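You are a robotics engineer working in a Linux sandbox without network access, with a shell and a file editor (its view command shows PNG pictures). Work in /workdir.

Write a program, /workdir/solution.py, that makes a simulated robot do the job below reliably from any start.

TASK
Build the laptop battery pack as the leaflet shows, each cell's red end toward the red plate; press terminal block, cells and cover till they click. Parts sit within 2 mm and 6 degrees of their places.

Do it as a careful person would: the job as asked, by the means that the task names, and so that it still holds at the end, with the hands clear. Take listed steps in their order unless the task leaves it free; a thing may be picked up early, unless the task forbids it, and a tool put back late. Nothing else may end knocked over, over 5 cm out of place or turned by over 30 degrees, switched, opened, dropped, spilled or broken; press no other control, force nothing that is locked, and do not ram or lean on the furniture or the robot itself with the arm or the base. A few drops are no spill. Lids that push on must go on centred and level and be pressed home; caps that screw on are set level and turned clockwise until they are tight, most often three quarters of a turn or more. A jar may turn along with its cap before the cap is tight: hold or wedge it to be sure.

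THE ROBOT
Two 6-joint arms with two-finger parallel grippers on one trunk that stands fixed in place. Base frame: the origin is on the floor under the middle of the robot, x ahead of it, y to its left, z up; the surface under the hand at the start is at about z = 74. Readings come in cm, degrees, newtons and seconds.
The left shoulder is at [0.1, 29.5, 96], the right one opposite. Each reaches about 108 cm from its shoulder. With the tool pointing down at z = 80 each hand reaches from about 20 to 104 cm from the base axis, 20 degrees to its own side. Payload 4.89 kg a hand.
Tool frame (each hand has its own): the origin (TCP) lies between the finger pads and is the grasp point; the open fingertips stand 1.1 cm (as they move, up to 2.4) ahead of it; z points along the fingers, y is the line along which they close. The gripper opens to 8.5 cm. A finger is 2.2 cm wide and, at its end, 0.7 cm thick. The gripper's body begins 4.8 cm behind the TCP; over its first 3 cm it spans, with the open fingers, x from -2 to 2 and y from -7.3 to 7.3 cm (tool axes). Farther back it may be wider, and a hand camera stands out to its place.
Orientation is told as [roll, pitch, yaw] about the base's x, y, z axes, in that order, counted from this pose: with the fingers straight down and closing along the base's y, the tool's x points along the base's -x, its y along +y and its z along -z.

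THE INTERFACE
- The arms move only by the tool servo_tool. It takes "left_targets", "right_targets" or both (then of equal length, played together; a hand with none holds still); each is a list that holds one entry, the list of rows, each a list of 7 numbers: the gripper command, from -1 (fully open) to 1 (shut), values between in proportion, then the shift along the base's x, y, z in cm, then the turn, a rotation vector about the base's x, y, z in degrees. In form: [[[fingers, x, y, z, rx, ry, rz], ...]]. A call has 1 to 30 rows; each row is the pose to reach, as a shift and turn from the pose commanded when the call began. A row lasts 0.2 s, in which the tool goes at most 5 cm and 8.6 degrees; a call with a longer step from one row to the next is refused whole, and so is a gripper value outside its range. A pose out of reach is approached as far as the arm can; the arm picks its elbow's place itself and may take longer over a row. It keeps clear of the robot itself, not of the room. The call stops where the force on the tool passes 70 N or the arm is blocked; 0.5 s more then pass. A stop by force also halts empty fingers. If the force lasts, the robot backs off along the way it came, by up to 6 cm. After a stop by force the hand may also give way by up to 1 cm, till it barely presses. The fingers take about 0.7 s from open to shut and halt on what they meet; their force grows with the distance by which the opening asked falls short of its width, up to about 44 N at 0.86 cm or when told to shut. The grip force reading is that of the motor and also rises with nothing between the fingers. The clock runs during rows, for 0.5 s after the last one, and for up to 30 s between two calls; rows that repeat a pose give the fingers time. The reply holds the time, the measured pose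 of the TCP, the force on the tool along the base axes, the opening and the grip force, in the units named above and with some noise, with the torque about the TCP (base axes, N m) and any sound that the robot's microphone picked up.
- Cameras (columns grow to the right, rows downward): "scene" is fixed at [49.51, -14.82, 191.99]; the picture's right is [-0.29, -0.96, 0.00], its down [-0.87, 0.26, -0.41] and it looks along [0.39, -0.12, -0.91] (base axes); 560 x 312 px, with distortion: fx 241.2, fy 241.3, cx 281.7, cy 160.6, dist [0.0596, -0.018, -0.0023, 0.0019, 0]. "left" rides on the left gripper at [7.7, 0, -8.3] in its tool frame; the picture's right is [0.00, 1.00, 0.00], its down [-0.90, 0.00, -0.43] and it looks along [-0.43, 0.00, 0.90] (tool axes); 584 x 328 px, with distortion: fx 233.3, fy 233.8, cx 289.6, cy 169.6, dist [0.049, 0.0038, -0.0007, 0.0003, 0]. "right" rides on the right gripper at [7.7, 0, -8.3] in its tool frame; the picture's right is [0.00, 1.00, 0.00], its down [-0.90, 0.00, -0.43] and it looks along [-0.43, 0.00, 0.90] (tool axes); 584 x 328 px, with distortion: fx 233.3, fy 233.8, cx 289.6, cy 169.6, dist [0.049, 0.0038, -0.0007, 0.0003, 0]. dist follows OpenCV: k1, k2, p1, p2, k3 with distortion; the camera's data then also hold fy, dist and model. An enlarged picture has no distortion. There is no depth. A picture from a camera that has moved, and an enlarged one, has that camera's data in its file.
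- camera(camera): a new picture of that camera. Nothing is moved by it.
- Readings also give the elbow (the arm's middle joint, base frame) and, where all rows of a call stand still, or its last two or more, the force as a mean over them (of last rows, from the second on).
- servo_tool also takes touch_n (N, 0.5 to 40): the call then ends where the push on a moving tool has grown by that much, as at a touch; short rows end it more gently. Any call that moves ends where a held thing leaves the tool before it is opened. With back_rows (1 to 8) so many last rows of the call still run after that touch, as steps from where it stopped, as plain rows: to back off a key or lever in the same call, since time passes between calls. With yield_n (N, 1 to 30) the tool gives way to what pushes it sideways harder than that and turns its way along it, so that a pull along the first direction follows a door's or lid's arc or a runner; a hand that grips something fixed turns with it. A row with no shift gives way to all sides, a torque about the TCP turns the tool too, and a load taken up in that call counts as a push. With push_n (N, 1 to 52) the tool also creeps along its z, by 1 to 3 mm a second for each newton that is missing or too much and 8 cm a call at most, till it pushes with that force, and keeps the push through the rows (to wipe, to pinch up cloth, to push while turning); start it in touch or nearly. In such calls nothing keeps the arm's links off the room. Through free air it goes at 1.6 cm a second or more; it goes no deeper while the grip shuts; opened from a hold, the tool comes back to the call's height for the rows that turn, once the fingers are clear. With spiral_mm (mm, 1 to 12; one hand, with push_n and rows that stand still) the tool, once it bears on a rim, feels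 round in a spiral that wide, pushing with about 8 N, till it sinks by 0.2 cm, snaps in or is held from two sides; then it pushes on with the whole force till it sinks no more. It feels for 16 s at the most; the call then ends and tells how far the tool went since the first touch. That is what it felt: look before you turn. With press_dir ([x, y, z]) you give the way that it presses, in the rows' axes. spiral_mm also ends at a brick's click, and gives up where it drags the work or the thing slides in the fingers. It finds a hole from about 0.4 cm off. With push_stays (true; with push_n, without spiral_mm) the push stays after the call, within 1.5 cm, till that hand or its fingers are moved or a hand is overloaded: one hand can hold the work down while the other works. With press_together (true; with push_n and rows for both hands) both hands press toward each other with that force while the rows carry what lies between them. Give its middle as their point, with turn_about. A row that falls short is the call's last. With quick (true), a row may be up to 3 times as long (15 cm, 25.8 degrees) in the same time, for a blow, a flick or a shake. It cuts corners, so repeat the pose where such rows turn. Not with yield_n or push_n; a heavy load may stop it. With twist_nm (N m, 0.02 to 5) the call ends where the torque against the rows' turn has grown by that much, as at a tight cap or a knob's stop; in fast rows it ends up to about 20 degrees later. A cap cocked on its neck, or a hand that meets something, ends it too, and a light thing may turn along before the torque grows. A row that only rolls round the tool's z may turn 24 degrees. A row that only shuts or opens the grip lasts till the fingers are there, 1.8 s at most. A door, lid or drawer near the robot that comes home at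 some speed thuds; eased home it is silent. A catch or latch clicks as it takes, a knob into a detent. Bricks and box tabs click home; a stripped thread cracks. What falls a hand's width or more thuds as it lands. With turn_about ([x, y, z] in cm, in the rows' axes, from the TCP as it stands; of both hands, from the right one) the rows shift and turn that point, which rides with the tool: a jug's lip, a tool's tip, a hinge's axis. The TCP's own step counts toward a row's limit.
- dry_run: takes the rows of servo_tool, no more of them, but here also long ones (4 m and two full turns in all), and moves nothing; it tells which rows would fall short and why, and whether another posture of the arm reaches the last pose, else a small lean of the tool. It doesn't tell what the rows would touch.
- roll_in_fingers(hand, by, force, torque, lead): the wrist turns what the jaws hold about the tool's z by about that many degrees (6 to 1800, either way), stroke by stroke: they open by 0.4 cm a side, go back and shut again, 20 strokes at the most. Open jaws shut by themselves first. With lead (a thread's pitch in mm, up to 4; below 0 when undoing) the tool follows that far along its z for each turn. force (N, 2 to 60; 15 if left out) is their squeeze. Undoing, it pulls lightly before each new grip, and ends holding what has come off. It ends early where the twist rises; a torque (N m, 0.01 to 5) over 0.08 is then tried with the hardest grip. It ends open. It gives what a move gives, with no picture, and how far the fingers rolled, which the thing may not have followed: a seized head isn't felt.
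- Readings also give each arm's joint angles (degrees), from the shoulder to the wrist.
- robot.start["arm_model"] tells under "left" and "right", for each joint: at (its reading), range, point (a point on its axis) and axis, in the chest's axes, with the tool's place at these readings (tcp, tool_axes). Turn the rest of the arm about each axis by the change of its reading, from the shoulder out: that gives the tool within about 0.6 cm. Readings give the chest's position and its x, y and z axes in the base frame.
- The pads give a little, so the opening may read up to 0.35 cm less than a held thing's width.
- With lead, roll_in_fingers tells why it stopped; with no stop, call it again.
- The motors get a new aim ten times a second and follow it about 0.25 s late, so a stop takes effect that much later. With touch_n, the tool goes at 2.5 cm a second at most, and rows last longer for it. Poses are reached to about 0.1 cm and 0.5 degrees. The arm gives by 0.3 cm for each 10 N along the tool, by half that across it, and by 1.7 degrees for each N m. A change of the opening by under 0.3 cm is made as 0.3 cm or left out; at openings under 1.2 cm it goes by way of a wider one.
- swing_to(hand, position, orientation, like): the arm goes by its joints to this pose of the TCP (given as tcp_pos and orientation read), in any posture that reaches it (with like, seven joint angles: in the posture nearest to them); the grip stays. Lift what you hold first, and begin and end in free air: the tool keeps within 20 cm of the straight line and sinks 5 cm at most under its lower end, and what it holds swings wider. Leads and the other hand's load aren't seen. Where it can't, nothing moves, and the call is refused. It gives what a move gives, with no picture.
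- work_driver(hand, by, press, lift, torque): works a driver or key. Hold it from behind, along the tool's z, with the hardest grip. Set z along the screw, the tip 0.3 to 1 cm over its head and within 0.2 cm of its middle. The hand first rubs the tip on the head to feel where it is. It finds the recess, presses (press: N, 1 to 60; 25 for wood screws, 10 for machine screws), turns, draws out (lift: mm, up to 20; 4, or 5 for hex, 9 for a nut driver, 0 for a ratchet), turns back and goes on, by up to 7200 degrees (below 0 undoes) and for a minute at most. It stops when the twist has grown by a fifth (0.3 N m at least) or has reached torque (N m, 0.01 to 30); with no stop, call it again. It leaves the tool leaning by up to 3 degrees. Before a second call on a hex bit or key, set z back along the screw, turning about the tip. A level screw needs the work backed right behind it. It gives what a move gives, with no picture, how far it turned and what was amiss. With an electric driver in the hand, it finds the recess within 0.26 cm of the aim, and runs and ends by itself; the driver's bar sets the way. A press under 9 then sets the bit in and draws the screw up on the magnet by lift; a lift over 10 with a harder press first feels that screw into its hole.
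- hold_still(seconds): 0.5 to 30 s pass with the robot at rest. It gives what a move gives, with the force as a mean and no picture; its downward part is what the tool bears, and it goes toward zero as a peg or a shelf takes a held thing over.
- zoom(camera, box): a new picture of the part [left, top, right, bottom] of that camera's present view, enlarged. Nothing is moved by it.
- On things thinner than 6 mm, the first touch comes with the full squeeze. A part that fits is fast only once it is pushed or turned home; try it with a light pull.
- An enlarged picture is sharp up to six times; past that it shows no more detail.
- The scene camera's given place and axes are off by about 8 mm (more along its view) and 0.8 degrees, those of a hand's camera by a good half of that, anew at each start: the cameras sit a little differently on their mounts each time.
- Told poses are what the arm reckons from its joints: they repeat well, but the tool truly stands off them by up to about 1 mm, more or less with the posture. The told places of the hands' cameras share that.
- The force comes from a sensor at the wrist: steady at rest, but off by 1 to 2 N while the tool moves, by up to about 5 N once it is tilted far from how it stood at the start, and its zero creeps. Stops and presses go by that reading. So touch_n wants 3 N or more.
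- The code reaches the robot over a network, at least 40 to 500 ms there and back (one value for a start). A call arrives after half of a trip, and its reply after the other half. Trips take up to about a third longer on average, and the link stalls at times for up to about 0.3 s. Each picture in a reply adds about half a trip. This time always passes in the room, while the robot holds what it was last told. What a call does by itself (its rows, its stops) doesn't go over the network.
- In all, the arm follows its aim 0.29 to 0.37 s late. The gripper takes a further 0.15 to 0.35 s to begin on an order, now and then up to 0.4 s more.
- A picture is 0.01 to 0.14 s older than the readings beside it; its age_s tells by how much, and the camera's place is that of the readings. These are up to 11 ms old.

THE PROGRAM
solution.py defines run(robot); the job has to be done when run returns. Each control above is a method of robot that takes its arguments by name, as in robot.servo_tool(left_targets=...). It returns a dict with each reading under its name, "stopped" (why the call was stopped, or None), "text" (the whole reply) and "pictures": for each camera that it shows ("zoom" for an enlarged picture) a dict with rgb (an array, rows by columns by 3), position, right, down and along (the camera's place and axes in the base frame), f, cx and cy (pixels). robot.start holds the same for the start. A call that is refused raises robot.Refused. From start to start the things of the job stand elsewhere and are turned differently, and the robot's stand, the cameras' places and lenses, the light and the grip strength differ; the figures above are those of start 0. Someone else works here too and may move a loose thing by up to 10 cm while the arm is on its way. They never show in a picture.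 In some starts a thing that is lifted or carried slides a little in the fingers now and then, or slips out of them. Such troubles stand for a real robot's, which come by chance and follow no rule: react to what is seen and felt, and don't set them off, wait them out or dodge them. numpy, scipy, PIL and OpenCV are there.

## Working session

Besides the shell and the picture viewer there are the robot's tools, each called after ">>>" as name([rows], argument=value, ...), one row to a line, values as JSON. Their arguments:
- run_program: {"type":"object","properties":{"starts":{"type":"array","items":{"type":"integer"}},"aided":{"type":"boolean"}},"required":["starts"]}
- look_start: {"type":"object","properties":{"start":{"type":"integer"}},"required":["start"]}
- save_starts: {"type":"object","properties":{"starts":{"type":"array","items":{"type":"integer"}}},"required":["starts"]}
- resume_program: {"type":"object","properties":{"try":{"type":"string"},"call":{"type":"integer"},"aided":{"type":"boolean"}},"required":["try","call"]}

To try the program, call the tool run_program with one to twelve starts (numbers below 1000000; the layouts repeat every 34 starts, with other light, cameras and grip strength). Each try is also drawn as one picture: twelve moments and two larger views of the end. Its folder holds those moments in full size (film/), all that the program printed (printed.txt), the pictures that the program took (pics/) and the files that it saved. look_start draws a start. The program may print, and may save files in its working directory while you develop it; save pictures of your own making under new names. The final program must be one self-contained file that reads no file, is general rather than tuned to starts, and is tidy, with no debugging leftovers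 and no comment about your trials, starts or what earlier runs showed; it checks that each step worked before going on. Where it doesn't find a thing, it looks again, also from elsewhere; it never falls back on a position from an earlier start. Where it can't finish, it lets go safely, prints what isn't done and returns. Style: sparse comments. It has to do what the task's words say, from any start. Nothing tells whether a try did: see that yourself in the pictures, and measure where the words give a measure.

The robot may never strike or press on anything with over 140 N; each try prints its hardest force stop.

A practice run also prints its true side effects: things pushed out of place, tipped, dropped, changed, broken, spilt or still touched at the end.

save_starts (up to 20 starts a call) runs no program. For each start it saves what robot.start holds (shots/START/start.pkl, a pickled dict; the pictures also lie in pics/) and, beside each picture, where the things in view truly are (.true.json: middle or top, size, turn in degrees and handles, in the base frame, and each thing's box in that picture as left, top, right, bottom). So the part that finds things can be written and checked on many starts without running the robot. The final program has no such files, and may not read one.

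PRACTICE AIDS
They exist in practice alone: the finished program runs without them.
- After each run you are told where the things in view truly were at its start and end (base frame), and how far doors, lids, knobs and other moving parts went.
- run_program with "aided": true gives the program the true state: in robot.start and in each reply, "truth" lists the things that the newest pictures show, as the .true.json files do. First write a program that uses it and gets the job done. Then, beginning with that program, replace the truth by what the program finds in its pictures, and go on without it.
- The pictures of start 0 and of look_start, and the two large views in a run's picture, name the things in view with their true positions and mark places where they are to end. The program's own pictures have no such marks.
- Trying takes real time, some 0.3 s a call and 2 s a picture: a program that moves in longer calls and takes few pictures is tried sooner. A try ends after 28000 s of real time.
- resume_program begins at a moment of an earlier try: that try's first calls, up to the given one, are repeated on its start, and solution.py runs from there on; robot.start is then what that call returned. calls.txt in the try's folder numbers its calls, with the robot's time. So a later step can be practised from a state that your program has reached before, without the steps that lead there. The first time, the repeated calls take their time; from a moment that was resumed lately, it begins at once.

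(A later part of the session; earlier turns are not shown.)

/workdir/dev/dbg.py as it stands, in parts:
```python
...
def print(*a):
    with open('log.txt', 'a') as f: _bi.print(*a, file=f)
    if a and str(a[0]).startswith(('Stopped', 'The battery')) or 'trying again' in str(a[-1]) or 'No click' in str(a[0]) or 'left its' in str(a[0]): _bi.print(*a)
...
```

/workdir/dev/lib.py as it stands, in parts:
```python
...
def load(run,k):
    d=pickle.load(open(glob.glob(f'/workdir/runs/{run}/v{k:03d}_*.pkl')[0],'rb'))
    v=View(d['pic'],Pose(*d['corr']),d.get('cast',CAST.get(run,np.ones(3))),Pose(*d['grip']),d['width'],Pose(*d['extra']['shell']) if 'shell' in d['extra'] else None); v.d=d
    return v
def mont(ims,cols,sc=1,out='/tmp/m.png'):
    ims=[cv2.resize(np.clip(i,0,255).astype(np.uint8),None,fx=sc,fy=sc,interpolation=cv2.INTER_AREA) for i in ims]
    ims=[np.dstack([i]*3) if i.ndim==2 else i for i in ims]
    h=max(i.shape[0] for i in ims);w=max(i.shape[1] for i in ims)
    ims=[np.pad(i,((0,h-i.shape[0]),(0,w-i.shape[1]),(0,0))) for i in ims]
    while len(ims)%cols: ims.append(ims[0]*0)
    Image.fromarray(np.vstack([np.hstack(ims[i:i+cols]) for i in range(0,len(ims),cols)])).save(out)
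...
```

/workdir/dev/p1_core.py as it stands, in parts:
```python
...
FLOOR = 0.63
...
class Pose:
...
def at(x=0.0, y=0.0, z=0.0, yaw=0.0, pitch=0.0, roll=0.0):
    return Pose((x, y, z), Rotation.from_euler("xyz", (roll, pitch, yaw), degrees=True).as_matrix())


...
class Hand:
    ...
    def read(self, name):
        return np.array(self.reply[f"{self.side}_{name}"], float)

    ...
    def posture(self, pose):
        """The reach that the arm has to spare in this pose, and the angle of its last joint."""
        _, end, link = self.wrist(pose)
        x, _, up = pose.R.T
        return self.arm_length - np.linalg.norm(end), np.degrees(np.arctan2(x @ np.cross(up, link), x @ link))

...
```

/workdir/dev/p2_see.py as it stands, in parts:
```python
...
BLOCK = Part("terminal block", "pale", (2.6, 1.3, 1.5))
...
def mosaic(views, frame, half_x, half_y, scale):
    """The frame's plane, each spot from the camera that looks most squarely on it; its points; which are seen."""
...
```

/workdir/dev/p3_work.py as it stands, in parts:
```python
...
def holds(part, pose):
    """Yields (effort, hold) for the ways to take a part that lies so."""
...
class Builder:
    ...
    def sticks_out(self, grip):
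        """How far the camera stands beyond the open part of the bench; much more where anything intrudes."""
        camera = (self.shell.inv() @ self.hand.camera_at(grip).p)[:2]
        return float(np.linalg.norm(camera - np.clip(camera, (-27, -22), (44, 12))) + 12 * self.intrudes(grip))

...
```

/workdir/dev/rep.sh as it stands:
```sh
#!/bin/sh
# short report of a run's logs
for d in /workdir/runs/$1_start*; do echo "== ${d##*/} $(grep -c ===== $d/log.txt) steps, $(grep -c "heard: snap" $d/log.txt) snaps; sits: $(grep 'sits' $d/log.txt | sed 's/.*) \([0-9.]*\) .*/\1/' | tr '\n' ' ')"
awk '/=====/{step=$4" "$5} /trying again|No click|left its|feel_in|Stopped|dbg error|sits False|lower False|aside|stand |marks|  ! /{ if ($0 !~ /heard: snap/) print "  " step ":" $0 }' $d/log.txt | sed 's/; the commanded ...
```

>>> run_program(starts=[9,12,14,15,18,13,1,10], aided=true)

```text
start 9: the program ran to its end; ended at 962 s after 484 calls; force stops 0; side effects: none; picture: runs/023_start9/film.png
truly, at the start (base frame, cm): blue minus plate middle [67.1, -8.7, 75.4], turned -75.0 degrees; yellow link plate middle [68.8, -14.9, 75.4], turned -75.0 degrees; yellow link plate middle [66.2, -5.6, 75.4], turned -75.0 degrees; red plus plate middle [67.9, -11.8, 75.4], turned -75.0 degrees; protection board middle [65.4, -2.5, 75.3], turned 15.0 degrees; white terminal block middle [64.1, -20.5, 74.7], turned 153.0 degrees; lithium cell middle [69.6, -24.0, 74.9], turned -55.0 degrees; lithium cell middle [64.8, -52.5, 74.9], turned 126.0 degrees; lithium cell middle [56.8, -34.8, 74.9], turned -57.0 degrees; lithium cell middle [87.8, -27.1, 74.9], turned -137.0 degrees; lithium cell middle [58.5, -18.6, 74.9], turned -113.0 degrees; lithium cell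 middle [88.5, -39.5, 74.9], turned 176.0 degrees; battery pack cover middle [88.6, -7.6, 74.6], turned -88.0 degrees; cell cradle middle [65.0, -36.0, 74.5], turned -90.0 degrees; slotted parts stand middle [67.1, -8.7, 74.5], turned -75.0 degrees; battery pack shell middle [77.5, -23.0, 75.2], turned -90.0 degrees
truly, at the end (base frame, cm): blue minus plate middle [77.1, -11.4, 75.5], turned -91.0 degrees; yellow link plate middle [77.2, -18.5, 75.5], turned -90.0 degrees; yellow link plate middle [77.2, -25.4, 75.5], turned -90.0 degrees; red plus plate middle [77.2, -32.4, 75.5], turned -90.0 degrees; protection board middle [79.7, -21.9, 75.5], turned -90.0 degrees; white terminal block middle [77.6, -34.7, 75.4], turned -90.0 degrees; lithium cell middle [76.0, -15.0, 75.6], turned -90.0 degrees; lithium cell middle [78.2, -15.0, 75.6], turned -90.0 degrees; lithium cell middle [76.0, -22.0, 75.6], turned -90.0 degrees; lithium cell middle [78.2, -22.0, 75.6], turned -90.0 degrees; lithium cell middle [76.0, -29.0, 75.6], turned -90.0 degrees; battery pack cover middle [77.6, -23.0, 76.1], turned -90.0 degrees; battery pack shell middle [77.6, -23.0, 75.2], turned -90.0 degrees; battery leaflet middle [103.6, -19.4, 87.3], turned -89.0 degrees; slotted parts stand middle [67.1, -8.7, 74.5], turned -75.0 degrees; cell cradle middle [65.0, -36.0, 74.5], turned -90.0 degrees
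the plus plate slipped out of the fingers - trying again
the link plate slipped out of the fingers - trying again
the link plate slipped out of the fingers - trying again
the terminal block slipped out of the fingers - trying again
the cell slipped out of the fingers - trying again
The battery pack is built.

start 12: the program ran to its end; ended at 870 s after 425 calls; force stops 0; side effects: none; picture: runs/023_start12/film.png
truly, at the start (base frame, cm): blue minus plate middle [42.2, -6.9, 75.4], turned -96.0 degrees; yellow link plate middle [41.6, -13.3, 75.4], turned -96.0 degrees; yellow link plate middle [42.6, -3.8, 75.4], turned -96.0 degrees; red plus plate middle [41.9, -10.1, 75.4], turned -96.0 degrees; protection board middle [42.9, -0.6, 75.3], turned -6.0 degrees; white terminal block middle [53.8, -1.2, 74.7], turned 83.0 degrees; lithium cell middle [39.0, -19.6, 74.9], turned -27.0 degrees; lithium cell middle [63.0, -14.5, 74.9], turned 54.0 degrees; lithium cell middle [32.1, -33.2, 74.9], turned -77.0 degrees; lithium cell middle [52.9, -45.3, 74.9], turned -127.0 degrees; lithium cell middle [33.3, -10.9, 74.9], turned 56.0 degrees; lithium cell middle [50.6, -45.1, 74.9], turned 55.0 degrees; battery pack cover middle [64.3, -38.1, 74.6], turned -78.0 degrees; cell cradle middle [40.0, -36.0, 74.5], turned -90.0 degrees; slotted parts stand middle [42.2, -6.9, 74.5], turned -96.0 degrees; battery pack shell middle [52.5, -23.0, 75.2], turned -90.0 degrees
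truly, at the end (base frame, cm): blue minus plate middle [52.1, -11.4, 75.5], turned -90.0 degrees; yellow link plate middle [52.1, -25.4, 75.5], turned -90.0 degrees; yellow link plate middle [52.2, -18.5, 75.5], turned -90.0 degrees; red plus plate middle [52.1, -32.4, 75.5], turned -90.0 degrees; protection board middle [54.8, -21.9, 75.5], turned -90.0 degrees; white terminal block middle [52.6, -34.7, 75.4], turned -90.0 degrees; lithium cell middle [53.2, -28.9, 75.6], turned -90.0 degrees; lithium cell middle [51.0, -28.9, 75.6], turned -90.0 degrees; lithium cell middle [51.0, -21.9, 75.6], turned -90.0 degrees; lithium cell middle [51.0, -14.9, 75.6], turned -91.0 degrees; battery pack cover middle [52.6, -22.9, 76.1], turned -90.0 degrees; battery pack shell middle [52.6, -22.9, 75.2], turned -90.0 degrees; cell cradle middle [40.0, -36.0, 74.5], turned -90.0 degrees; slotted parts stand middle [42.2, -6.9, 74.5], turned -96.0 degrees; battery leaflet middle [83.0, -21.3, 87.3], turned -87.0 degrees
the link plate slipped out of the fingers - trying again
the cell slipped out of the fingers - trying again
the cell slipped out of the fingers - trying again
the cell slipped out of the fingers - trying again
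The battery pack is built.

start 14: the program crashed; ended at 528 s after 215 calls; force stops 0; side effects: none; picture: runs/023_start14/film.png
truly, at the start (base frame, cm): blue minus plate middle [62.8, -8.3, 75.4], turned -79.0 degrees; yellow link plate middle [64.1, -14.6, 75.4], turned -79.0 degrees; yellow link plate middle [62.2, -5.1, 75.4], turned -79.0 degrees; red plus plate middle [63.5, -11.4, 75.4], turned -79.0 degrees; protection board middle [61.6, -2.0, 75.3], turned 11.0 degrees; white terminal block middle [72.0, -53.4, 74.7], turned -160.0 degrees; lithium cell middle [75.5, -47.0, 74.9], turned 82.0 degrees; lithium cell middle [54.2, -11.0, 74.9], turned -96.0 degrees; lithium cell middle [65.5, -28.1, 74.9], turned -90.0 degrees; lithium cell middle [59.7, -29.5, 75.4], turned 93.0 degrees; lithium cell middle [51.8, -22.8, 74.9], turned -107.0 degrees; lithium cell middle [51.8, -35.0, 74.9], turned -98.0 degrees; battery pack cover middle [83.1, -22.6, 74.6], turned -86.0 degrees; cell cradle middle [61.2, -36.6, 74.5], turned -85.0 degrees; wireless card middle [38.0, -73.0, 90.1], turned -83.0 degrees; slotted parts stand middle [62.8, -8.3, 74.5], turned -79.0 degrees
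truly, at the end (base frame, cm): blue minus plate middle [72.2, -11.4, 75.5], turned -90.0 degrees; yellow link plate middle [64.4, -16.3, 74.6], turned -79.0 degrees; yellow link plate middle [72.2, -25.4, 75.5], turned -91.0 degrees; red plus plate middle [72.0, -32.4, 75.5], turned -91.0 degrees; protection board middle [61.6, -2.0, 75.3], turned 11.0 degrees; white terminal block middle [72.0, -53.4, 74.7], turned -160.0 degrees; lithium cell middle [75.5, -47.0, 74.9], turned 82.0 degrees; lithium cell middle [54.2, -11.0, 74.9], turned -96.0 degrees; lithium cell middle [65.5, -28.1, 74.9], turned -90.0 degrees; lithium cell middle [59.7, -29.5, 75.4], turned 93.0 degrees; lithium cell middle [51.8, -22.8, 74.9], turned -107.0 degrees; lithium cell middle [51.8, -35.0, 74.9], turned -98.0 degrees; battery pack cover middle [83.1, -22.6, 74.6], turned -86.0 degrees; slotted parts stand middle [62.9, -8.3, 74.5], turned -79.0 degrees; battery pack shell middle [72.5, -22.9, 75.2], turned -90.0 degrees; cell cradle middle [61.2, -36.6, 74.5], turned -85.0 degrees
the plus plate slipped out of the fingers - trying again
the link plate slipped out of the fingers - trying again
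the link plate was not gripped - trying again
the link plate was not gripped - trying again
the link plate was not gripped - trying again
Traceback (most recent call last):
  File "solution.py", line 1486, in run
    builder.build()
    ~~~~~~~~~~~~~^^
  File "solution.py", line 1472, in build
    self.fit(part, seat)
    ~~~~~~~~^^^^^^^^^^^^
  File "solution.py", line 1540, in new
    r = old(*a, **k)
  File "solution.py", line 1452, in fit
    if self.attempt(part, seat, clicks):
       ~~~~~~~~~~~~^^^^^^^^^^^^^^^^^^^^
  File "solution.py", line 1430, in attempt
    found = self.find(part, seat)
  File "solution.py", line 1181, in find
    found = self.approach(part, self.leads[part].pop(0)[1])
  File "solution.py", line 1171, in approach
    pose, share = self.identify(part, views, pose)
                  ~~~~~~~~~~~~~^^^^^^^^^^^^^^^^^^^
  File "solution.py", line 1096, in identify
    return recognise(part, views, rough, [*hints, *near], self.bench_z, self.solid())
  File "solution.py", line 1540, in new
    r = old(*a, **k)
  File "solution.py", line 825, in recognise
    fits += [fitted(start_from(*way), (1, 1, 0.4, 15, 10, 15), 0.08) for way in propped]
             ~~~~~~^^^^^^^^^^^^^^^^^^^^^^^^^^^^^^^^^^^^^^^^^^^^^^^^^
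  File "solution.py", line 809, in fitted
    pose, share = track(part, start, views, slack, reaches)
                  ~~~~~^^^^^^^^^^^^^^^^^^^^^^^^^^^^^^^^^^^^
  File "solution.py", line 1540, in new
    r = old(*a, **k)
  File "solution.py", line 650, in track
    found = [(*find_edges(view, part, pose, reach), view.camera.p) for view in views]
               ~~~~~~~~~~^^^^^^^^^^^^^^^^^^^^^^^^^
  File "solution.py", line 608, in find_edges
    points, tangents, inward = (np.concatenate([e[k] for e in edges]) for k in (2, 3, 4))
    ^^^^^^^^^^^^^^^^^^^^^^^^
  File "solution.py", line 608, in <genexpr>
    points, tangents, inward = (np.concatenate([e[k] for e in edges]) for k in (2, 3, 4))
                                ~~~~~~~~~~~~~~^^^^^^^^^^^^^^^^^^^^^^^
ValueError: need at least one array to concatenate

start 15: the program ran to its end; ended at 815 s after 428 calls; force stops 0; side effects: none; picture: runs/023_start15/film.png
truly, at the start (base frame, cm): blue minus plate middle [57.5, -9.0, 75.4], turned -104.0 degrees; yellow link plate middle [56.0, -15.2, 75.4], turned -104.0 degrees; yellow link plate middle [58.3, -5.9, 75.4], turned -104.0 degrees; red plus plate middle [56.8, -12.1, 75.4], turned -104.0 degrees; protection board middle [59.1, -2.8, 75.3], turned -14.0 degrees; white terminal block middle [57.1, -22.4, 74.7], turned -102.0 degrees; lithium cell middle [75.6, -48.2, 74.9], turned 166.0 degrees; lithium cell middle [60.5, -55.7, 74.9], turned -177.0 degrees; lithium cell middle [78.4, -41.5, 74.9], turned -26.0 degrees; lithium cell middle [52.3, -33.9, 74.9], turned -131.0 degrees; lithium cell middle [65.9, -35.2, 74.9], turned -84.0 degrees; lithium cell middle [60.0, -44.6, 75.4], turned 0.0 degrees; battery pack cover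 middle [81.7, -14.7, 74.6], turned -80.0 degrees; slotted parts stand middle [57.5, -9.0, 74.5], turned -104.0 degrees; wireless card middle [38.0, -73.0, 90.1], turned -83.0 degrees; cell cradle middle [60.0, -36.0, 74.5], turned -90.0 degrees
truly, at the end (base frame, cm): blue minus plate middle [72.1, -11.5, 75.5], turned -90.0 degrees; yellow link plate middle [72.1, -25.5, 75.5], turned -90.0 degrees; yellow link plate middle [72.1, -18.5, 75.5], turned 91.0 degrees; red plus plate middle [72.2, -32.5, 75.5], turned -90.0 degrees; protection board middle [74.7, -21.9, 75.5], turned -90.0 degrees; white terminal block middle [72.6, -34.7, 75.4], turned -90.0 degrees; lithium cell middle [71.0, -22.0, 75.6], turned -90.0 degrees; lithium cell middle [71.0, -29.0, 75.6], turned -90.0 degrees; lithium cell middle [73.2, -15.0, 75.6], turned -90.0 degrees; lithium cell middle [73.2, -29.0, 75.6], turned -90.0 degrees; lithium cell middle [73.2, -22.0, 75.6], turned -90.0 degrees; battery pack cover middle [72.6, -23.0, 76.1], turned -90.0 degrees; battery pack shell middle [72.6, -23.0, 75.2], turned -90.0 degrees; cell cradle middle [60.0, -36.0, 74.5], turned -90.0 degrees; battery leaflet middle [102.3, -24.6, 87.3], turned -98.0 degrees; slotted parts stand middle [57.5, -9.0, 74.5], turned -104.0 degrees
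the link plate slipped out of the fingers - trying again
the cell slipped out of the fingers - trying again
the cell slipped out of the fingers - trying again
the cell slipped out of the fingers - trying again
the cell slipped out of the fingers - trying again
The battery pack is built.

start 18: the program ran to its end; ended at 841 s after 452 calls; force stops 0; side effects: none; picture: runs/023_start18/film.png
truly, at the start (base frame, cm): blue minus plate middle [53.1, -17.2, 75.4], turned -84.0 degrees; yellow link plate middle [53.7, -23.6, 75.4], turned -84.0 degrees; yellow link plate middle [52.7, -14.0, 75.4], turned -84.0 degrees; red plus plate middle [53.4, -20.4, 75.4], turned -84.0 degrees; protection board middle [52.4, -10.8, 75.3], turned 6.0 degrees; white terminal block middle [70.0, -13.8, 74.7], turned -1.0 degrees; lithium cell middle [44.3, -26.6, 74.9], turned 50.0 degrees; lithium cell middle [41.9, -41.0, 74.9], turned -72.0 degrees; lithium cell middle [69.7, -55.6, 74.9], turned -148.0 degrees; lithium cell middle [53.1, -47.0, 75.4], turned -176.0 degrees; lithium cell middle [61.5, -52.5, 74.9], turned 176.0 degrees; lithium cell middle [53.6, -31.7, 74.9], turned 132.0 degrees; battery pack cover middle [75.4, -31.0, 74.6], turned 77.0 degrees; slotted parts stand middle [53.1, -17.2, 74.5], turned -84.0 degrees; cell cradle middle [49.4, -45.4, 74.5], turned -90.0 degrees; wireless card middle [28.0, -83.0, 90.1], turned -83.0 degrees
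truly, at the end (base frame, cm): blue minus plate middle [62.1, -21.5, 75.5], turned -90.0 degrees; yellow link plate middle [62.1, -35.5, 75.5], turned -90.0 degrees; yellow link plate middle [62.2, -28.5, 75.5], turned -91.0 degrees; red plus plate middle [62.1, -42.5, 75.5], turned -90.0 degrees; protection board middle [64.8, -32.1, 75.5], turned -90.0 degrees; white terminal block middle [62.6, -44.8, 75.4], turned -90.0 degrees; lithium cell middle [63.2, -32.0, 75.6], turned -90.0 degrees; lithium cell middle [63.2, -25.0, 75.6], turned -90.0 degrees; lithium cell middle [61.0, -39.0, 75.6], turned -90.0 degrees; lithium cell middle [61.0, -32.0, 75.6], turned -90.0 degrees; lithium cell middle [61.0, -25.0, 75.6], turned -89.0 degrees; lithium cell middle [63.2, -39.0, 75.6], turned -90.0 degrees; battery pack cover middle [62.6, -33.0, 76.1], turned -90.0 degrees; battery pack shell middle [62.6, -33.0, 75.2], turned -90.0 degrees; cell cradle middle [49.4, -45.4, 74.5], turned -90.0 degrees; slotted parts stand middle [53.1, -17.2, 74.5], turned -84.0 degrees
the plus plate slipped out of the fingers - trying again
the protection board slipped out of the fingers - trying again
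the terminal block slipped out of the fingers - trying again
the cell slipped out of the fingers - trying again
the cover slipped out of the fingers - trying again
The battery pack is built.

start 13: the program ran to its end; ended at 684 s after 360 calls; force stops 0; side effects: none; picture: runs/023_start13/film.png
truly, at the start (base frame, cm): blue minus plate middle [72.0, -8.6, 75.4], turned -83.0 degrees; yellow link plate middle [72.8, -14.9, 75.4], turned -83.0 degrees; yellow link plate middle [71.6, -5.4, 75.4], turned -83.0 degrees; red plus plate middle [72.4, -11.7, 75.4], turned -83.0 degrees; protection board middle [71.2, -2.2, 75.3], turned 7.0 degrees; white terminal block middle [92.8, -37.8, 74.7], turned 106.0 degrees; lithium cell middle [62.7, -24.2, 74.9], turned -91.0 degrees; lithium cell middle [62.6, -36.1, 74.9], turned -98.0 degrees; lithium cell middle [67.2, -21.9, 74.9], turned 97.0 degrees; lithium cell middle [87.9, -44.8, 74.9], turned -115.0 degrees; lithium cell middle [69.9, -34.8, 75.4], turned -110.0 degrees; lithium cell middle [74.9, -56.4, 74.9], turned 155.0 degrees; battery pack cover middle [94.0, -20.1, 74.6], turned -76.0 degrees; laptop drive middle [32.0, -60.0, 90.3], turned -83.0 degrees; cell cradle middle [70.1, -36.3, 74.5], turned -93.0 degrees; slotted parts stand middle [72.0, -8.6, 74.5], turned -83.0 degrees
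truly, at the end (base frame, cm): blue minus plate middle [82.0, -11.4, 75.5], turned -90.0 degrees; yellow link plate middle [81.9, -18.4, 75.5], turned -90.0 degrees; yellow link plate middle [82.0, -25.4, 75.5], turned -90.0 degrees; red plus plate middle [82.0, -32.4, 75.5], turned -90.0 degrees; protection board middle [84.6, -21.9, 75.5], turned 90.0 degrees; white terminal block middle [79.8, -45.9, 74.6], turned -117.0 degrees; lithium cell middle [62.7, -24.2, 74.9], turned -91.0 degrees; lithium cell middle [62.6, -36.1, 74.9], turned -98.0 degrees; lithium cell middle [67.2, -21.9, 74.9], turned 97.0 degrees; lithium cell middle [87.9, -44.8, 74.9], turned -115.0 degrees; lithium cell middle [69.9, -34.8, 75.4], turned -110.0 degrees; lithium cell middle [74.9, -56.4, 74.9], turned 155.0 degrees; battery pack cover middle [94.0, -20.1, 74.6], turned -76.0 degrees; cell cradle middle [70.1, -36.3, 74.5], turned -93.0 degrees; battery pack shell middle [82.4, -22.9, 75.2], turned -90.0 degrees; wireless card middle [48.0, -73.0, 90.1], turned -83.0 degrees
the plus plate slipped out of the fingers - trying again
the terminal block slipped out of the fingers - trying again
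Stopped: the terminal block could not be fitted. Not fitted: terminal block, cell, cell, cell, cell, cell, cell, cover

start 1: the program ran to its end; ended at 1118 s after 496 calls; force stops 0; side effects: none; picture: runs/023_start1/film.png
truly, at the start (base frame, cm): blue minus plate middle [57.9, -9.7, 75.4], turned -94.0 degrees; yellow link plate middle [57.4, -16.1, 75.4], turned -94.0 degrees; yellow link plate middle [58.1, -6.5, 75.4], turned -94.0 degrees; red plus plate middle [57.6, -12.9, 75.4], turned -94.0 degrees; protection board middle [58.3, -3.3, 75.3], turned -4.0 degrees; white terminal block middle [72.5, -1.7, 74.7], turned 58.0 degrees; lithium cell middle [60.4, -34.5, 75.4], turned -78.0 degrees; lithium cell middle [62.4, -57.7, 74.9], turned 155.0 degrees; lithium cell middle [70.3, -53.3, 74.9], turned -73.0 degrees; lithium cell middle [52.7, -30.6, 74.9], turned 101.0 degrees; lithium cell middle [50.1, -45.4, 74.9], turned -34.0 degrees; lithium cell middle [82.0, -43.8, 74.9], turned -89.0 degrees; battery pack cover middle [83.2, -19.6, 74.6], turned -97.0 degrees; wireless card middle [38.0, -73.0, 90.1], turned -83.0 degrees; wireless card middle [33.0, -73.0, 90.1], turned -90.0 degrees; slotted parts stand middle [57.9, -9.7, 74.5], turned -94.0 degrees
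truly, at the end (base frame, cm): blue minus plate middle [72.0, -11.5, 75.5], turned 90.0 degrees; yellow link plate middle [72.1, -25.5, 75.5], turned -90.0 degrees; yellow link plate middle [72.0, -18.5, 75.5], turned -90.0 degrees; red plus plate middle [72.1, -32.5, 75.5], turned 90.0 degrees; protection board middle [74.6, -22.0, 75.5], turned -90.0 degrees; white terminal block middle [66.1, -12.2, 75.3], turned -7.0 degrees; lithium cell middle [60.4, -34.5, 75.4], turned -78.0 degrees; lithium cell middle [70.3, -53.3, 74.9], turned -73.0 degrees; lithium cell middle [52.7, -30.6, 74.9], turned 101.0 degrees; lithium cell middle [50.1, -45.4, 74.9], turned -34.0 degrees; lithium cell middle [82.0, -43.8, 74.9], turned -89.0 degrees; battery pack cover middle [83.2, -19.6, 74.6], turned -97.0 degrees; battery leaflet middle [101.6, -28.8, 87.3], turned -98.0 degrees; battery pack shell middle [72.4, -23.0, 75.2], turned -90.0 degrees; cell cradle middle [60.0, -36.0, 74.5], turned -90.0 degrees; slotted parts stand middle [57.5, -9.8, 74.5], turned -92.0 degrees
the plus plate slipped out of the fingers - trying again
the plus plate slipped out of the fingers - trying again
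the minus plate slipped out of the fingers - trying again
the minus plate slipped out of the fingers - trying again
the minus plate slipped out of the fingers - trying again
the minus plate slipped out of the fingers - trying again
the protection board slipped out of the fingers - trying again
the terminal block slipped out of the fingers - trying again
the terminal block slipped out of the fingers - trying again
Stopped: the terminal block was not found. Not fitted: terminal block, cell, cell, cell, cell, cell, cell, cover

start 10: the program ran to its end; ended at 936 s after 477 calls; force stops 0; side effects: none; picture: runs/023_start10/film.png
truly, at the start (base frame, cm): blue minus plate middle [53.2, -15.9, 75.4], turned -86.0 degrees; yellow link plate middle [53.6, -22.3, 75.4], turned -86.0 degrees; yellow link plate middle [53.0, -12.7, 75.4], turned -86.0 degrees; red plus plate middle [53.4, -19.1, 75.4], turned -86.0 degrees; protection board middle [52.8, -9.5, 75.3], turned 4.0 degrees; white terminal block middle [71.6, -50.9, 74.7], turned 138.0 degrees; lithium cell middle [53.6, -63.9, 74.9], turned 118.0 degrees; lithium cell middle [46.4, -22.1, 74.9], turned -94.0 degrees; lithium cell middle [68.9, -58.3, 74.9], turned 45.0 degrees; lithium cell middle [51.9, -39.9, 75.2], turned -176.0 degrees; lithium cell middle [51.0, -31.0, 74.9], turned -35.0 degrees; lithium cell middle [49.7, -55.1, 74.9], turned 114.0 degrees; battery pack cover middle [78.5, -33.9, 74.6], turned -87.0 degrees; cell cradle middle [58.1, -45.8, 74.5], turned -92.0 degrees; slotted parts stand middle [53.2, -15.9, 74.5], turned -86.0 degrees; battery pack shell middle [67.5, -33.0, 75.2], turned -90.0 degrees
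truly, at the end (base frame, cm): blue minus plate middle [67.2, -21.6, 75.5], turned -91.0 degrees; yellow link plate middle [67.2, -35.5, 75.5], turned -89.0 degrees; yellow link plate middle [67.2, -28.6, 75.5], turned -90.0 degrees; red plus plate middle [67.1, -42.6, 75.5], turned -89.0 degrees; protection board middle [69.7, -32.0, 75.5], turned -90.0 degrees; white terminal block middle [67.6, -44.8, 75.4], turned -90.0 degrees; lithium cell middle [68.2, -25.1, 75.6], turned -90.0 degrees; lithium cell middle [68.2, -39.1, 75.6], turned -90.0 degrees; lithium cell middle [68.2, -32.1, 75.6], turned -90.0 degrees; battery pack cover middle [67.6, -33.1, 76.1], turned -90.0 degrees; battery pack shell middle [67.6, -33.1, 75.2], turned -90.0 degrees; cell cradle middle [58.1, -45.8, 74.5], turned -92.0 degrees; battery leaflet middle [99.5, -31.7, 87.3], turned -93.0 degrees; slotted parts stand middle [53.2, -15.9, 74.5], turned -86.0 degrees
the minus plate slipped out of the fingers - trying again
the link plate slipped out of the fingers - trying again
the cell slipped out of the fingers - trying again
the cell slipped out of the fingers - trying again
the cell slipped out of the fingers - trying again
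the cell slipped out of the fingers - trying again
The battery pack is built.
```

```bash
cd /workdir; dev/rep.sh 023 120 | grep -v -E "FORCED|slipped|aside" | head -60; echo; awk '/===== 3/{p=1} p' runs/023_start14/log.txt | grep -v -E "survey|rec1" | cut -c1-140 | tail -28
```

```text
== 023_start1 6 steps, 0 snaps; sits: 0.84 0.65 0.81 0.83 0.57 
 :[48 v10] ! early touch 0.93 [ 0. -0.1 0.5] [ 0.02 -0.03 0.01]
 0 plus: ! [113] row 12 (right hand): the held thing left the tool []
 0 plus:[223 v32] hold (-0.71 2.27 0.00 | -90.0 0.0 0.0) open 3.10 stand yaw 0
 1 minus: ! [303] row 4 (right hand): the held thing left the tool []
 1 minus:[378 v48] hold (-0.71 2.32 0.00 | -90.0 0.0 0.0) open 3.10 stand yaw -89
 1 minus: ! force right [-1.5 -0.8 5. ] [ 0.03 -0.08 -0.02] (63.58 -8.03 76.51 | -0.1 0.0 -89.2)
 1 minus:[437 v55] hold (-0.71 2.30 0.00 | -90.0 0.0 0.0) open 3.10 stand yaw -88
 1 minus: ! [454] row 4 (right hand): the held thing left the tool []
 1 minus:[499 v62] hold (-0.71 -2.28 0.00 | 90.0 0.0 0.0) open 3.10 stand yaw 53
 1 minus: ! force right [-4.1 -1.2 5. ] [ 0.1 -0.05 0. ] (65.19 -2.34 76.50 | 0.0 0.4 53.1)
 1 minus: ! [545] row 6 (right hand): the held thing left the tool []
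 4 protection:[740 v92] hold (-0.00 2.36 0.00 | -90.0 0.0 0.0) open 3.10 stand yaw -11
 4 protection:[799 v94] ! early touch 0.93 [-0.8 0.8 0.2] [-0.06 -0.12 -0.02]
 4 protection: ! [809] row 3 (right hand): it sank and bears again, or is held from two sides ['the right tool went sinc
 4 protection: marks 6 (0.09 -0.12 0.00 | 0.0 0.0 0.0) [array([0.96, 0.53, 0.38])]
 5 terminal: ! [868] row 9 (right hand): the held thing left the tool []
 5 terminal:Stopped: the terminal block was not found. Not fitted: terminal block, cell, cell, cell, cell, cell, cell, c
== 023_start10 13 steps, 8 snaps; sits: 0.84 0.85 0.83 0.80 1.00 0.68 0.58 0.84 0.87 0.73 
 :[48 v10] ! early touch 0.93 [-0.1 0. 0.6] [ 0.01 0. -0.02]
 3 link:[292 v44] hold (-0.71 2.27 0.00 | -90.0 0.0 0.0) open 3.10 stand yaw -0
 3 link: ! force right [-1.8 -1.1 5.2] [ 0.14 -0.06 -0.01] (60.39 -24.89 76.40 | 0.0 0.3 0.0)
== 023_start12 13 steps, 8 snaps; sits: 0.83 0.75 0.86 0.89 0.90 1.00 0.88 0.72 0.97 0.75 0.79 
 :[54 v10] ! early touch 0.91 [0.1 0.2 0.7] [-0.01 -0.01 0.01]
 5 terminal:[400 v49] feel_in shift 1.2000000000000002 -0.05
== 023_start13 6 steps, 0 snaps; sits: 0.83 0.68 0.89 0.80 0.67 
 :[48 v10] ! early touch 0.95 [ 0.6 -0.1 1. ] [0.03 0.07 0. ]
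 3 link:[279 v40] ! early touch 1.06 [-0.6 -0.6 1.9] [ 0.06 -0.01 0.01]
 3 link: ! [286] row 3 (right hand): it sank and bears again, or is held from two sides ['the right tool went since the 
 5 terminal:Stopped: the terminal block could not be fitted. Not fitted: terminal block, cell, cell, cell, cell, cell, c
== 023_start14 4 steps, 0 snaps; sits: 0.80 0.67 0.83 
 2 link:[312 v44] hold (-0.71 -2.56 0.16 | 90.0 0.0 0.0) open 3.10 stand yaw 11
 2 link:the link plate was not gripped - trying again
 2 link:[409 v56] ! early touch 1.02 [ 0.1 -0.1 1.9] [ 0.07 -0.04 0.01]
 2 link: ! [416] row 3 (right hand): it sank and bears again, or is held from two sides ['the right tool went since the 
 2 link: marks 8 (-0.13 0.01 0.00 | 0.0 0.0 -0.1) [array([0.97, 0.48, 0.48])]
 3 link:[427 v60] hold (-0.71 -2.64 0.24 | 90.0 0.0 0.0) open 3.10 stand yaw 12
 3 link:the link plate was not gripped - trying again
 3 link:the link plate was not gripped - trying again
== 023_start15 13 steps, 8 snaps; sits: 0.85 0.78 0.89 0.87 0.59 1.00 0.84 0.75 0.84 0.79 
 :[50 v10] ! early touch 0.91 [0.2 0.2 1.3] [-0.04 0.03 0.01]
 3 link:[256 v39] hold (-0.71 -2.34 0.00 | 90.0 0.0 0.0) open 3.10 stand yaw 0
 5 terminal:[386 v50] feel_in shift 1.2000000000000002 0.05
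 7 cell:[507 v64] feel_in shift 2.1 0.05
== 023_start18 13 steps, 8 snaps; sits: 0.90 0.73 0.90 0.88 0.82 0.90 0.86 0.83 0.91 0.80 0.77 0.80 
 :[49 v10] ! early touch 0.98 [-0.1 -0.1 0.8] [-0.01 -0.07 -0.01]
 6 cell: marks 2 (0.12 0.01 0.00 | 0.0 0.0 0.0) [array([1.05, 0.46, 0.45])]
== 023_start9 13 steps, 8 snaps; sits: 0.87 0.68 0.91 0.62 0.96 0.87 0.81 0.84 0.86 0.96 0.80 0.82 
 0 plus: ! [115] row 4 (right hand): the held thing left the tool []

[420 v57] ===== 3 link plate
[424 v59]  rec2 (-5.59 -7.72 -0.10 | -56.8 -0.5 102.0) 0.87 true-est [-0.01  0.03  0.  ] yaw -0.9 tilt 56
[427 v60]  rec3 (-5.60 -7.73 -0.08 | -56.8 -0.2 101.8) 0.85 true-est [-0.01  0.04 -0.01] yaw -0.7 tilt 56
[427 v60]  hold (-0.71 -2.64 0.24 | 90.0 0.0 0.0) open 3.10 stand yaw 12
      press 3 z 2.36 [0.5 0.  3.3] [-0.1   0.07  0.06]
the link plate was not gripped - trying again
[474 v66]  rec2 (-5.66 -7.73 -0.03 | -54.1 0.3 101.2) 0.87 true-est [-0.02  0.04 -0.09] yaw -0.0 tilt 53
[477 v67]  rec3 (-5.66 -7.72 -0.05 | -53.7 0.1 101.1) 0.87 true-est [-0.03  0.03 -0.08] yaw 0.0 tilt 53
[477 v67]  hold (-0.00 -1.03 3.30 | 0.0 0.0 0.0) open 1.74 fit yaw 11
the link plate was not gripped - trying again
[520 v73]  rec2 (-5.61 -7.68 -0.09 | -54.2 0.1 101.3) 0.86 true-est [ 0.04  0.02 -0.02] yaw -0.1 tilt 53
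```

```bash
cd /workdir; awk '/===== 5/{p=1} p' runs/023_start13/log.txt | grep -v -E "rec1|taken" | sed 's/true-est.*yaw/yaw/' | cut -c1-140 | head -36; echo;  awk '/===== 5/{p=1} p' runs/023_start1/log.txt | sed 's/survey.*term/survey term/' | cut -c1-140 | head -36; grep -h painted runs/023_*/log.txt | awk '{print $2,$NF}' | sort | awk '{a[$1]=a[$1]" "$2} END{for(k in a) print k,a[k]}'
```

```text
[327 v46] ===== 5 terminal block
[336 v48]  rec2 (15.77 10.93 0.04 | 0.4 0.0 -74.0) 1.17 yaw 0.2 tilt 0
[336 v48]  hold (-0.00 0.00 2.66 | 0.0 0.0 90.0) open 4.00 fit yaw -74
      route [16. 11.] [17.  5.] [13.  6.] [13.  0.]
[350 v48]  ! FORCED DROP at (17.01 5.09 6.04 | 0.0 -0.1 172.2)
the terminal block slipped out of the fingers - trying again
[362 v52] survey cove:0.97,0.50 cell:0.74,0.74,0.73,0.72,0.71,0.69,0.57 plus: minu: link: prot: term:1.02,0.55
[374 v54]  rec2 (18.16 4.53 -0.04 | 89.8 -0.1 65.6) 1.01 yaw -0.4 tilt 90
[377 v55]  rec3 (18.16 4.53 -0.04 | 89.9 -0.2 65.5) 1.00 yaw -0.3 tilt 90
[377 v55]  hold (0.00 2.60 -0.00 | -90.0 0.0 0.0) open 2.90 aside yaw -25
[395 v55]  aside (18.75 -0.50 0.02 | 90.0 -0.0 60.0)
[399 v57]  rec2 (18.76 -0.55 -0.03 | 89.8 -0.1 60.1) 1.00 yaw -167.8 tilt 90
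[402 v58]  rec3 (18.76 -0.54 -0.03 | 89.9 -0.2 60.0) 0.99 yaw -167.8 tilt 90
[402 v58]  hold (-0.00 2.60 0.00 | -90.0 0.0 0.0) open 2.90 aside yaw -30
[418 v58]  aside (21.75 -0.50 0.02 | 90.0 -0.0 60.0)
[423 v60]  rec2 (21.68 -0.43 -0.03 | 88.9 -0.2 59.9) 0.96 yaw -2.7 tilt 90
[426 v61]  rec3 (21.68 -0.41 -0.03 | 89.8 -0.2 59.6) 0.91 yaw -2.4 tilt 90
[426 v61]  hold (0.00 2.60 -0.00 | -90.0 0.0 0.0) open 2.90 aside yaw -31
[442 v61]  aside (22.50 -3.25 0.02 | 90.0 -0.0 60.0)
[446 v63]  rec2 (22.38 -3.27 -0.06 | 89.8 -0.1 60.0) 1.01 yaw 4.3 tilt 90
[449 v64]  rec3 (22.38 -3.27 -0.06 | 89.9 -0.2 59.9) 1.00 yaw 4.3 tilt 90
[449 v64]  hold (0.00 2.60 -0.00 | -90.0 0.0 0.0) open 2.90 aside yaw -30
[465 v64]  aside (25.00 -4.75 0.02 | 90.0 -0.0 60.0)
[469 v66]  rec2 (24.97 -4.70 -0.06 | 89.8 -0.2 60.0) 1.03 yaw -1.8 tilt 90
[472 v67]  rec3 (24.97 -4.70 -0.06 | 89.8 -0.3 59.9) 1.01 yaw -1.7 tilt 90
[472 v67]  hold (-0.00 2.60 0.00 | -90.0 0.0 0.0) open 2.90 aside yaw -30
[489 v67]  aside (25.25 -1.75 0.02 | 90.0 -0.0 60.0)
[493 v69]  rec2 (25.24 -1.77 -0.02 | 89.7 -0.2 59.8) 1.03 yaw 70.4 tilt 90
[495 v70]  rec3 (25.23 -1.77 -0.02 | 89.6 -0.2 59.5) 1.01 yaw 70.7 tilt 90
[495 v70]  hold (0.00 2.60 0.00 | -90.0 0.0 0.0) open 2.90 aside yaw -31
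[512 v70]  aside (22.25 -1.25 0.02 | 90.0 -0.0 60.0)
[516 v72]  rec2 (22.29 -1.22 -0.04 | 89.7 -0.2 59.7) 1.03 yaw 73.5 tilt 90
[519 v73]  rec3 (22.29 -1.22 -0.04 | 89.8 -0.3 59.7) 1.01 yaw 73.6 tilt 90
[519 v73]  hold (0.00 2.60 0.00 | -90.0 0.0 0.0) open 2.90 aside yaw -31
[535 v73]  aside (25.25 -0.75 0.02 | 90.0 -0.0 60.0)
[539 v75]  rec2 (25.21 -0.78 -0.00 | 89.7 -0.3 59.4) 1.01 yaw 7.9 tilt 90

[814 v95] ===== 5 terminal block
[817 v96]  rec1 (-20.26 0.58 0.07 | -0.3 0.2 -121.7) 1.10 true-est [-0.02 -0.12 -0.19] yaw -0.4 tilt 0
[821 v97]  rec2 (-20.27 0.61 0.03 | -0.4 -0.1 -121.6) 1.14 true-est [-0.   -0.08 -0.15] yaw -0.5 tilt 0
[821 v97]  hold (0.00 0.00 2.66 | 0.0 0.0 -90.0) open 4.00 fit yaw 58
[829 v97]  taken 2.59
      route [-20.   1.] [-11.  -6.] [13. -6.] [13.  0.]
[833 v97]  ! FORCED DROP at (-11.07 -5.91 6.13 | 0.4 -0.1 85.9)
the terminal block slipped out of the fingers - trying again
[844 v101] survey term:0.94,0.54
[853 v102]  rec1 (-11.02 -5.96 0.07 | 0.3 0.1 -159.0) 1.18 true-est [ 0.02 -0.02 -0.19] yaw -0.1 tilt 0
[858 v103]  rec2 (-11.06 -5.95 0.12 | -0.1 0.4 -159.1) 1.19 true-est [-0.    0.   -0.23] yaw 0.1 tilt 0
[858 v103]  hold (0.00 -0.00 2.66 | 0.0 0.0 -90.0) open 4.00 fit yaw 21
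[866 v103]  taken 2.59
      route [-11.  -6.] [-8. -6.] [13. -6.] [13.  0.]
      ! [868] stopped in row 9 (right hand): the held thing left the tool; the commanded pose is now the measured one []
the terminal block slipped out of the fingers - trying again
[879 v107] survey term:0.53,0.43
[892 v108]  rec1 (22.79 -20.09 2.80 | 64.2 2.0 55.1) 0.38 true-est [ -6.86  12.89 -32.6 ] yaw 117.9 tilt 90
[895 v109]  rec2 (23.83 -21.08 0.26 | 179.9 -0.0 -123.8) 0.19 true-est [ 6.01 36.51 -0.15] yaw -63.3 tilt 90
[901 v110]  rec1 (14.17 -0.93 3.45 | 105.0 88.9 -80.6) 0.48 true-est [ 2.99  7.05 23.46] yaw -106.5 tilt 90
[905 v111]  rec2 (14.18 -0.84 3.27 | 145.1 85.0 -34.9) 0.47 true-est [ 1.32  4.77 24.19] yaw -152.2 tilt 90
[917 v115] survey term:0.55,0.44
[929 v116]  rec1 (22.47 -19.00 4.33 | -103.6 62.8 -48.6) 0.40 true-est [-10.88  32.42  -8.1 ] yaw -138.4 tilt 90
[932 v117]  rec2 (22.53 -19.07 4.15 | -100.7 63.8 -45.7) 0.49 true-est [-10.89  32.52  -7.98] yaw -141.4 tilt 90
[938 v118]  rec1 (14.23 -0.47 2.77 | 102.5 81.5 -87.3) 0.43 true-est [ 2.88  8.92 22.91] yaw -99.8 tilt 90
[941 v119]  rec2 (14.21 -0.64 3.09 | 95.2 79.8 -92.7) 0.47 true-est [ 3.67  7.81 23.19] yaw -94.4 tilt 90
[945 v120]  rec1 (7.92 9.34 1.27 | -79.6 68.7 77.3) 0.41 true-est [-6.03 19.88 10.6 ] yaw 95.6 tilt 90
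[948 v121]  rec2 (8.16 10.73 1.18 | 81.2 79.2 -102.9) 0.24 true-est [ 4.46 17.25 16.71] yaw -84.2 tilt 90
[974 v133] survey term:0.62,0.39
[986 v134]  rec1 (23.24 -19.66 2.54 | -12.8 62.8 -47.8) 0.40 true-est [-13.02  -8.16 -32.51] yaw -139.3 tilt 90
[990 v135]  rec2 (23.52 -20.83 0.68 | 63.8 0.9 55.6) 0.21 true-est [ -6.38  15.63 -32.49] yaw 117.3 tilt 90
[995 v136]  rec1 (8.00 9.02 2.11 | -50.6 62.5 104.0) 0.55 true-est [-3.18 20.71 10.01] yaw 69.0 tilt 90
[998 v137]  rec2 (8.94 10.52 2.05 | 154.2 7.7 -3.2) 0.29 true-est [-17.49  13.84  11.1 ] yaw 176.1 tilt 90
[1004 v138]  rec1 (13.94 -0.07 1.08 | -41.0 76.2 52.6) 0.52 true-est [-3.93 23.84 -3.86] yaw 120.3 tilt 90
[1007 v139]  rec2 (15.06 0.04 1.03 | 36.5 71.1 126.4) 0.44 true-est [ 3.79 24.47 -6.42] yaw 46.6 tilt 90
[1012 v140]  rec1 (16.35 19.65 0.01 | 90.0 0.1 171.8) 0.47 true-est [ 22.33   0.47 -28.87] yaw 1.1 tilt 90
protection  1.00 1.00 1.00 1.00 1.00
cell  0.84 0.84 0.84 0.84 0.84 0.84 0.84 0.84 0.84 0.84 0.84 0.84 0.84 0.84 0.84 0.84 0.84 0.84 0.84 0.84 0.84 0.84 0.84 0.84 0.84 0.84 0.84 0.84 0.84 0.84
minus  1.00 1.00 1.00 1.00 1.00
link  1.00 1.00 1.00 1.00 1.00 1.00 1.00 1.00 1.00 1.00
plus  1.00 1.00 1.00 1.00 1.00
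```

```bash
cd /workdir; awk '/===== 1/{p=1} /===== 2/{p=0} p' runs/023_start1/log.txt | grep -v -E "rec1|rec2|survey" | cut -c1-150 | head -48
cat > /tmp/a.py <<'E'
exec(open('/workdir/dev/lib.py').read())
class R: pass
r=R(); r.start=pickle.load(open('/workdir/shots/13/start.pkl','rb'))
b=Builder(r); v=load('023_start13',58); b.shell=Pose(*v.d['extra']['shell']); b.hand.correction=Pose(*v.d['corr'])
for xy in ((18.76,-.54),(25,-4.7),(0,-10)):
  for yaw in (60,0,90):
    pose=b.shell@at(*xy,-0.03,yaw,0,90)
    print(xy,yaw,end=': ')
    for e,h in holds(BLOCK,pose):
        if e<8:
            g=pose@h.grip; print('[tilt %.0f yaw %.0f spare %.1f/%.1f last %.0f out %.1f]'%(g.tilt,g.yaw,b.hand.posture(g)[0],b.hand.posture(g@at(z=3.5))[0],b.hand.posture(g)[1],b.sticks_out(g)),end=' ')
    print()
vs=[load('023_start1',k) for k in (104,105,106,107)]; sh=Pose(*vs[0].d['extra']['shell'])
ims=[mosaic(vs,sh@at(-10,-6,-FLOOR+h),6,5,30)[0] for h in (1.4,2.6)]
vs=[load('023_start1',k) for k in range(122,134)]
ims+=[mosaic(vs,sh@at(-10,-6,-FLOOR+h),6,5,30)[0] for h in (1.4,2.6)]
mont(ims,4,.8)
E
python3 /tmp/a.py
```

```text
[281 v35] ===== 1 minus plate
[291 v38]  rec3 (-12.33 -14.13 0.68 | 0.1 -0.2 86.3) 0.74 true-est [ 0.07  0.05 -0.1 ] yaw -0.4 tilt 0
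[291 v38]  hold (-0.00 0.00 2.55 | 0.0 0.0 0.0) open 1.74 fit yaw -4
[301 v38]  taken 0.40
      route [-12. -14.] [-11.  -8.] [-10.  -6.] [-10.   0.]
      ! [303] stopped in row 4 (right hand): the held thing left the tool; the commanded pose is now the measured one []
the minus plate slipped out of the fingers - trying again
[351 v45]  rec3 (-14.40 -14.04 0.35 | -65.5 0.3 86.1) 0.90 true-est [ 0.09  0.14 -0.09] yaw -0.2 tilt 115
[351 v45]  hold (0.00 -2.07 -0.25 | 90.0 -90.0 0.0) open 5.58 aside yaw 86
[359 v45]  taken 4.21
[370 v45]  aside (-13.25 -7.75 -0.46 | -90.0 0.0 0.0)
[378 v48]  rec3 (-13.25 -8.31 -0.48 | 89.8 -0.1 0.8) 0.90 true-est [-0.11 -0.14 -0.06] yaw 0.1 tilt 90
[378 v48]  hold (-0.71 2.32 0.00 | -90.0 0.0 0.0) open 3.10 stand yaw -89
      press 3 z 1.60 [-1.6 -0.8  3.1] [ 0.05 -0.09  0.  ]
      ! force right [-1.5 -0.8  5. ] [ 0.03 -0.08 -0.02] (63.58 -8.03 76.51 | -0.1 0.0 -89.2)
[388 v48]  taken 1.76
[390 v48]  ! FORCED DROP at (-13.87 -8.09 7.47 | -1.6 2.8 21.5)
the minus plate slipped out of the fingers - trying again
[437 v55]  rec3 (-13.30 -8.34 -0.46 | 89.7 -0.1 1.7) 0.89 true-est [-0.07 -0.15 -0.09] yaw -8.8 tilt 90
[437 v55]  hold (-0.71 2.30 0.00 | -90.0 0.0 0.0) open 3.10 stand yaw -88
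      press 3 z 1.62 [-1.1 -0.9  2.6] [ 0.09 -0.1  -0.01]
[448 v55]  taken 1.76
      ! [454] stopped in row 4 (right hand): the held thing left the tool; the commanded pose is now the measured one []
the minus plate slipped out of the fingers - trying again
[499 v62]  rec3 (-20.28 -6.34 -0.46 | -90.0 0.0 142.8) 0.91 true-est [-0.02  0.16 -0.01] yaw 0.1 tilt 90
[499 v62]  hold (-0.71 -2.28 0.00 | 90.0 0.0 0.0) open 3.10 stand yaw 53
      press 3 z 1.63 [-1.3 -1.3  4.8] [0.1 0.  0. ]
      ! force right [-4.1 -1.2  5. ] [ 0.1  -0.05  0.  ] (65.19 -2.34 76.50 | 0.0 0.4 53.1)
[509 v62]  taken 1.76
[514 v63]  inhand (0.01 -0.01 0.01 | 0.0 0.1 -0.0) true-est [-0.11  0.14 -0.06] yaw -88.7 tilt 89
[514 v63]  left grasp True 0.4 [-1.6  2.5 -0.1] (62.69 -6.17 81.98 | -54.9 0.1 49.8) (62.75 -6.16 82.02 | -54.8 0.1 49.8) [ 26.2  48.8   0.  108.6 211
[534 v63]  stood (0.37 -0.00 -2.40 | 0.0 -0.2 -0.0) 0.4
      route [-14.  -7.] [-14.  -7.] [-10.  -6.] [-10.   0.]
      ! [545] stopped in row 6 (right hand): the held thing left the tool; the commanded pose is now the measured one []
the minus plate slipped out of the fingers - trying again
[595 v70]  rec3 (-14.12 -7.04 0.25 | 0.4 -0.2 100.2) 0.78 true-est [ 0.09  0.02 -0.17] yaw -0.3 tilt 180
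[595 v70]  hold (0.00 0.00 2.55 | 0.0 0.0 0.0) open 1.74 fit yaw 10
[605 v70]  taken 0.40
      route [-14.  -7.] [-14.  -7.] [-10.  -6.] [-10.   0.]
[607 v71]  inhand (-0.06 0.05 -0.02 | -0.0 -0.1 0.0) true-est [ 0.12  0.   -0.16] yaw -0.1 tilt 177
[611 v71]  lower True (-0.03 0.06 0.07 | -0.1 -0.1 0.0) [ 0.  -0.5  1.1]
[616 v72]  sits True (0.03 -0.00 0.01 | -0.2 -0.1 -0.3) 0.65 true-est [ 0.09  0.04 -0.17] yaw -0.1 tilt 180
(18.76, -0.54) 60: [tilt 55 yaw -120 spare 25.7/26.7 last -97 out 83.2] [tilt 35 yaw 60 spare 24.2/24.9 last 79 out 33.9] 
(18.76, -0.54) 0: [tilt 55 yaw 180 spare 33.4/36.8 last -173 out 113.6] [tilt 35 yaw -0 spare 31.2/33.4 last 9 out 88.3] 
(18.76, -0.54) 90: [tilt 55 yaw -90 spare 13.4/12.4 last -52 out 0.0] [tilt 35 yaw 90 spare 15.8/15.2 last 114 out 0.0] 
(25, -4.7) 60: [tilt 55 yaw -120 spare 28.0/28.5 last -85 out 87.5] [tilt 35 yaw 60 spare 27.0/27.4 last 86 out 24.7] 
(25, -4.7) 0: [tilt 55 yaw 180 spare 37.5/41.0 last -168 out 172.2] [tilt 35 yaw -0 spare 35.3/37.6 last 15 out 86.9] 
(25, -4.7) 90: [tilt 55 yaw -90 spare 15.0/13.7 last -45 out 56.2] [tilt 35 yaw 90 spare 18.3/17.5 last 120 out 0.0] 
(0, -10) 60: [tilt 55 yaw -120 spare 36.2/38.4 last -120 out 106.9] [tilt 35 yaw 60 spare 34.1/35.4 last 61 out 53.5] 
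(0, -10) 0: [tilt 55 yaw 180 spare 38.3/41.5 last 174 out 43.2] [tilt 35 yaw -0 spare 36.8/38.9 last -7 out 1.6] 
(0, -10) 90: [tilt 55 yaw -90 spare 26.5/26.3 last -69 out 36.8] [tilt 35 yaw 90 spare 26.8/26.8 last 98 out 10.2] 
```

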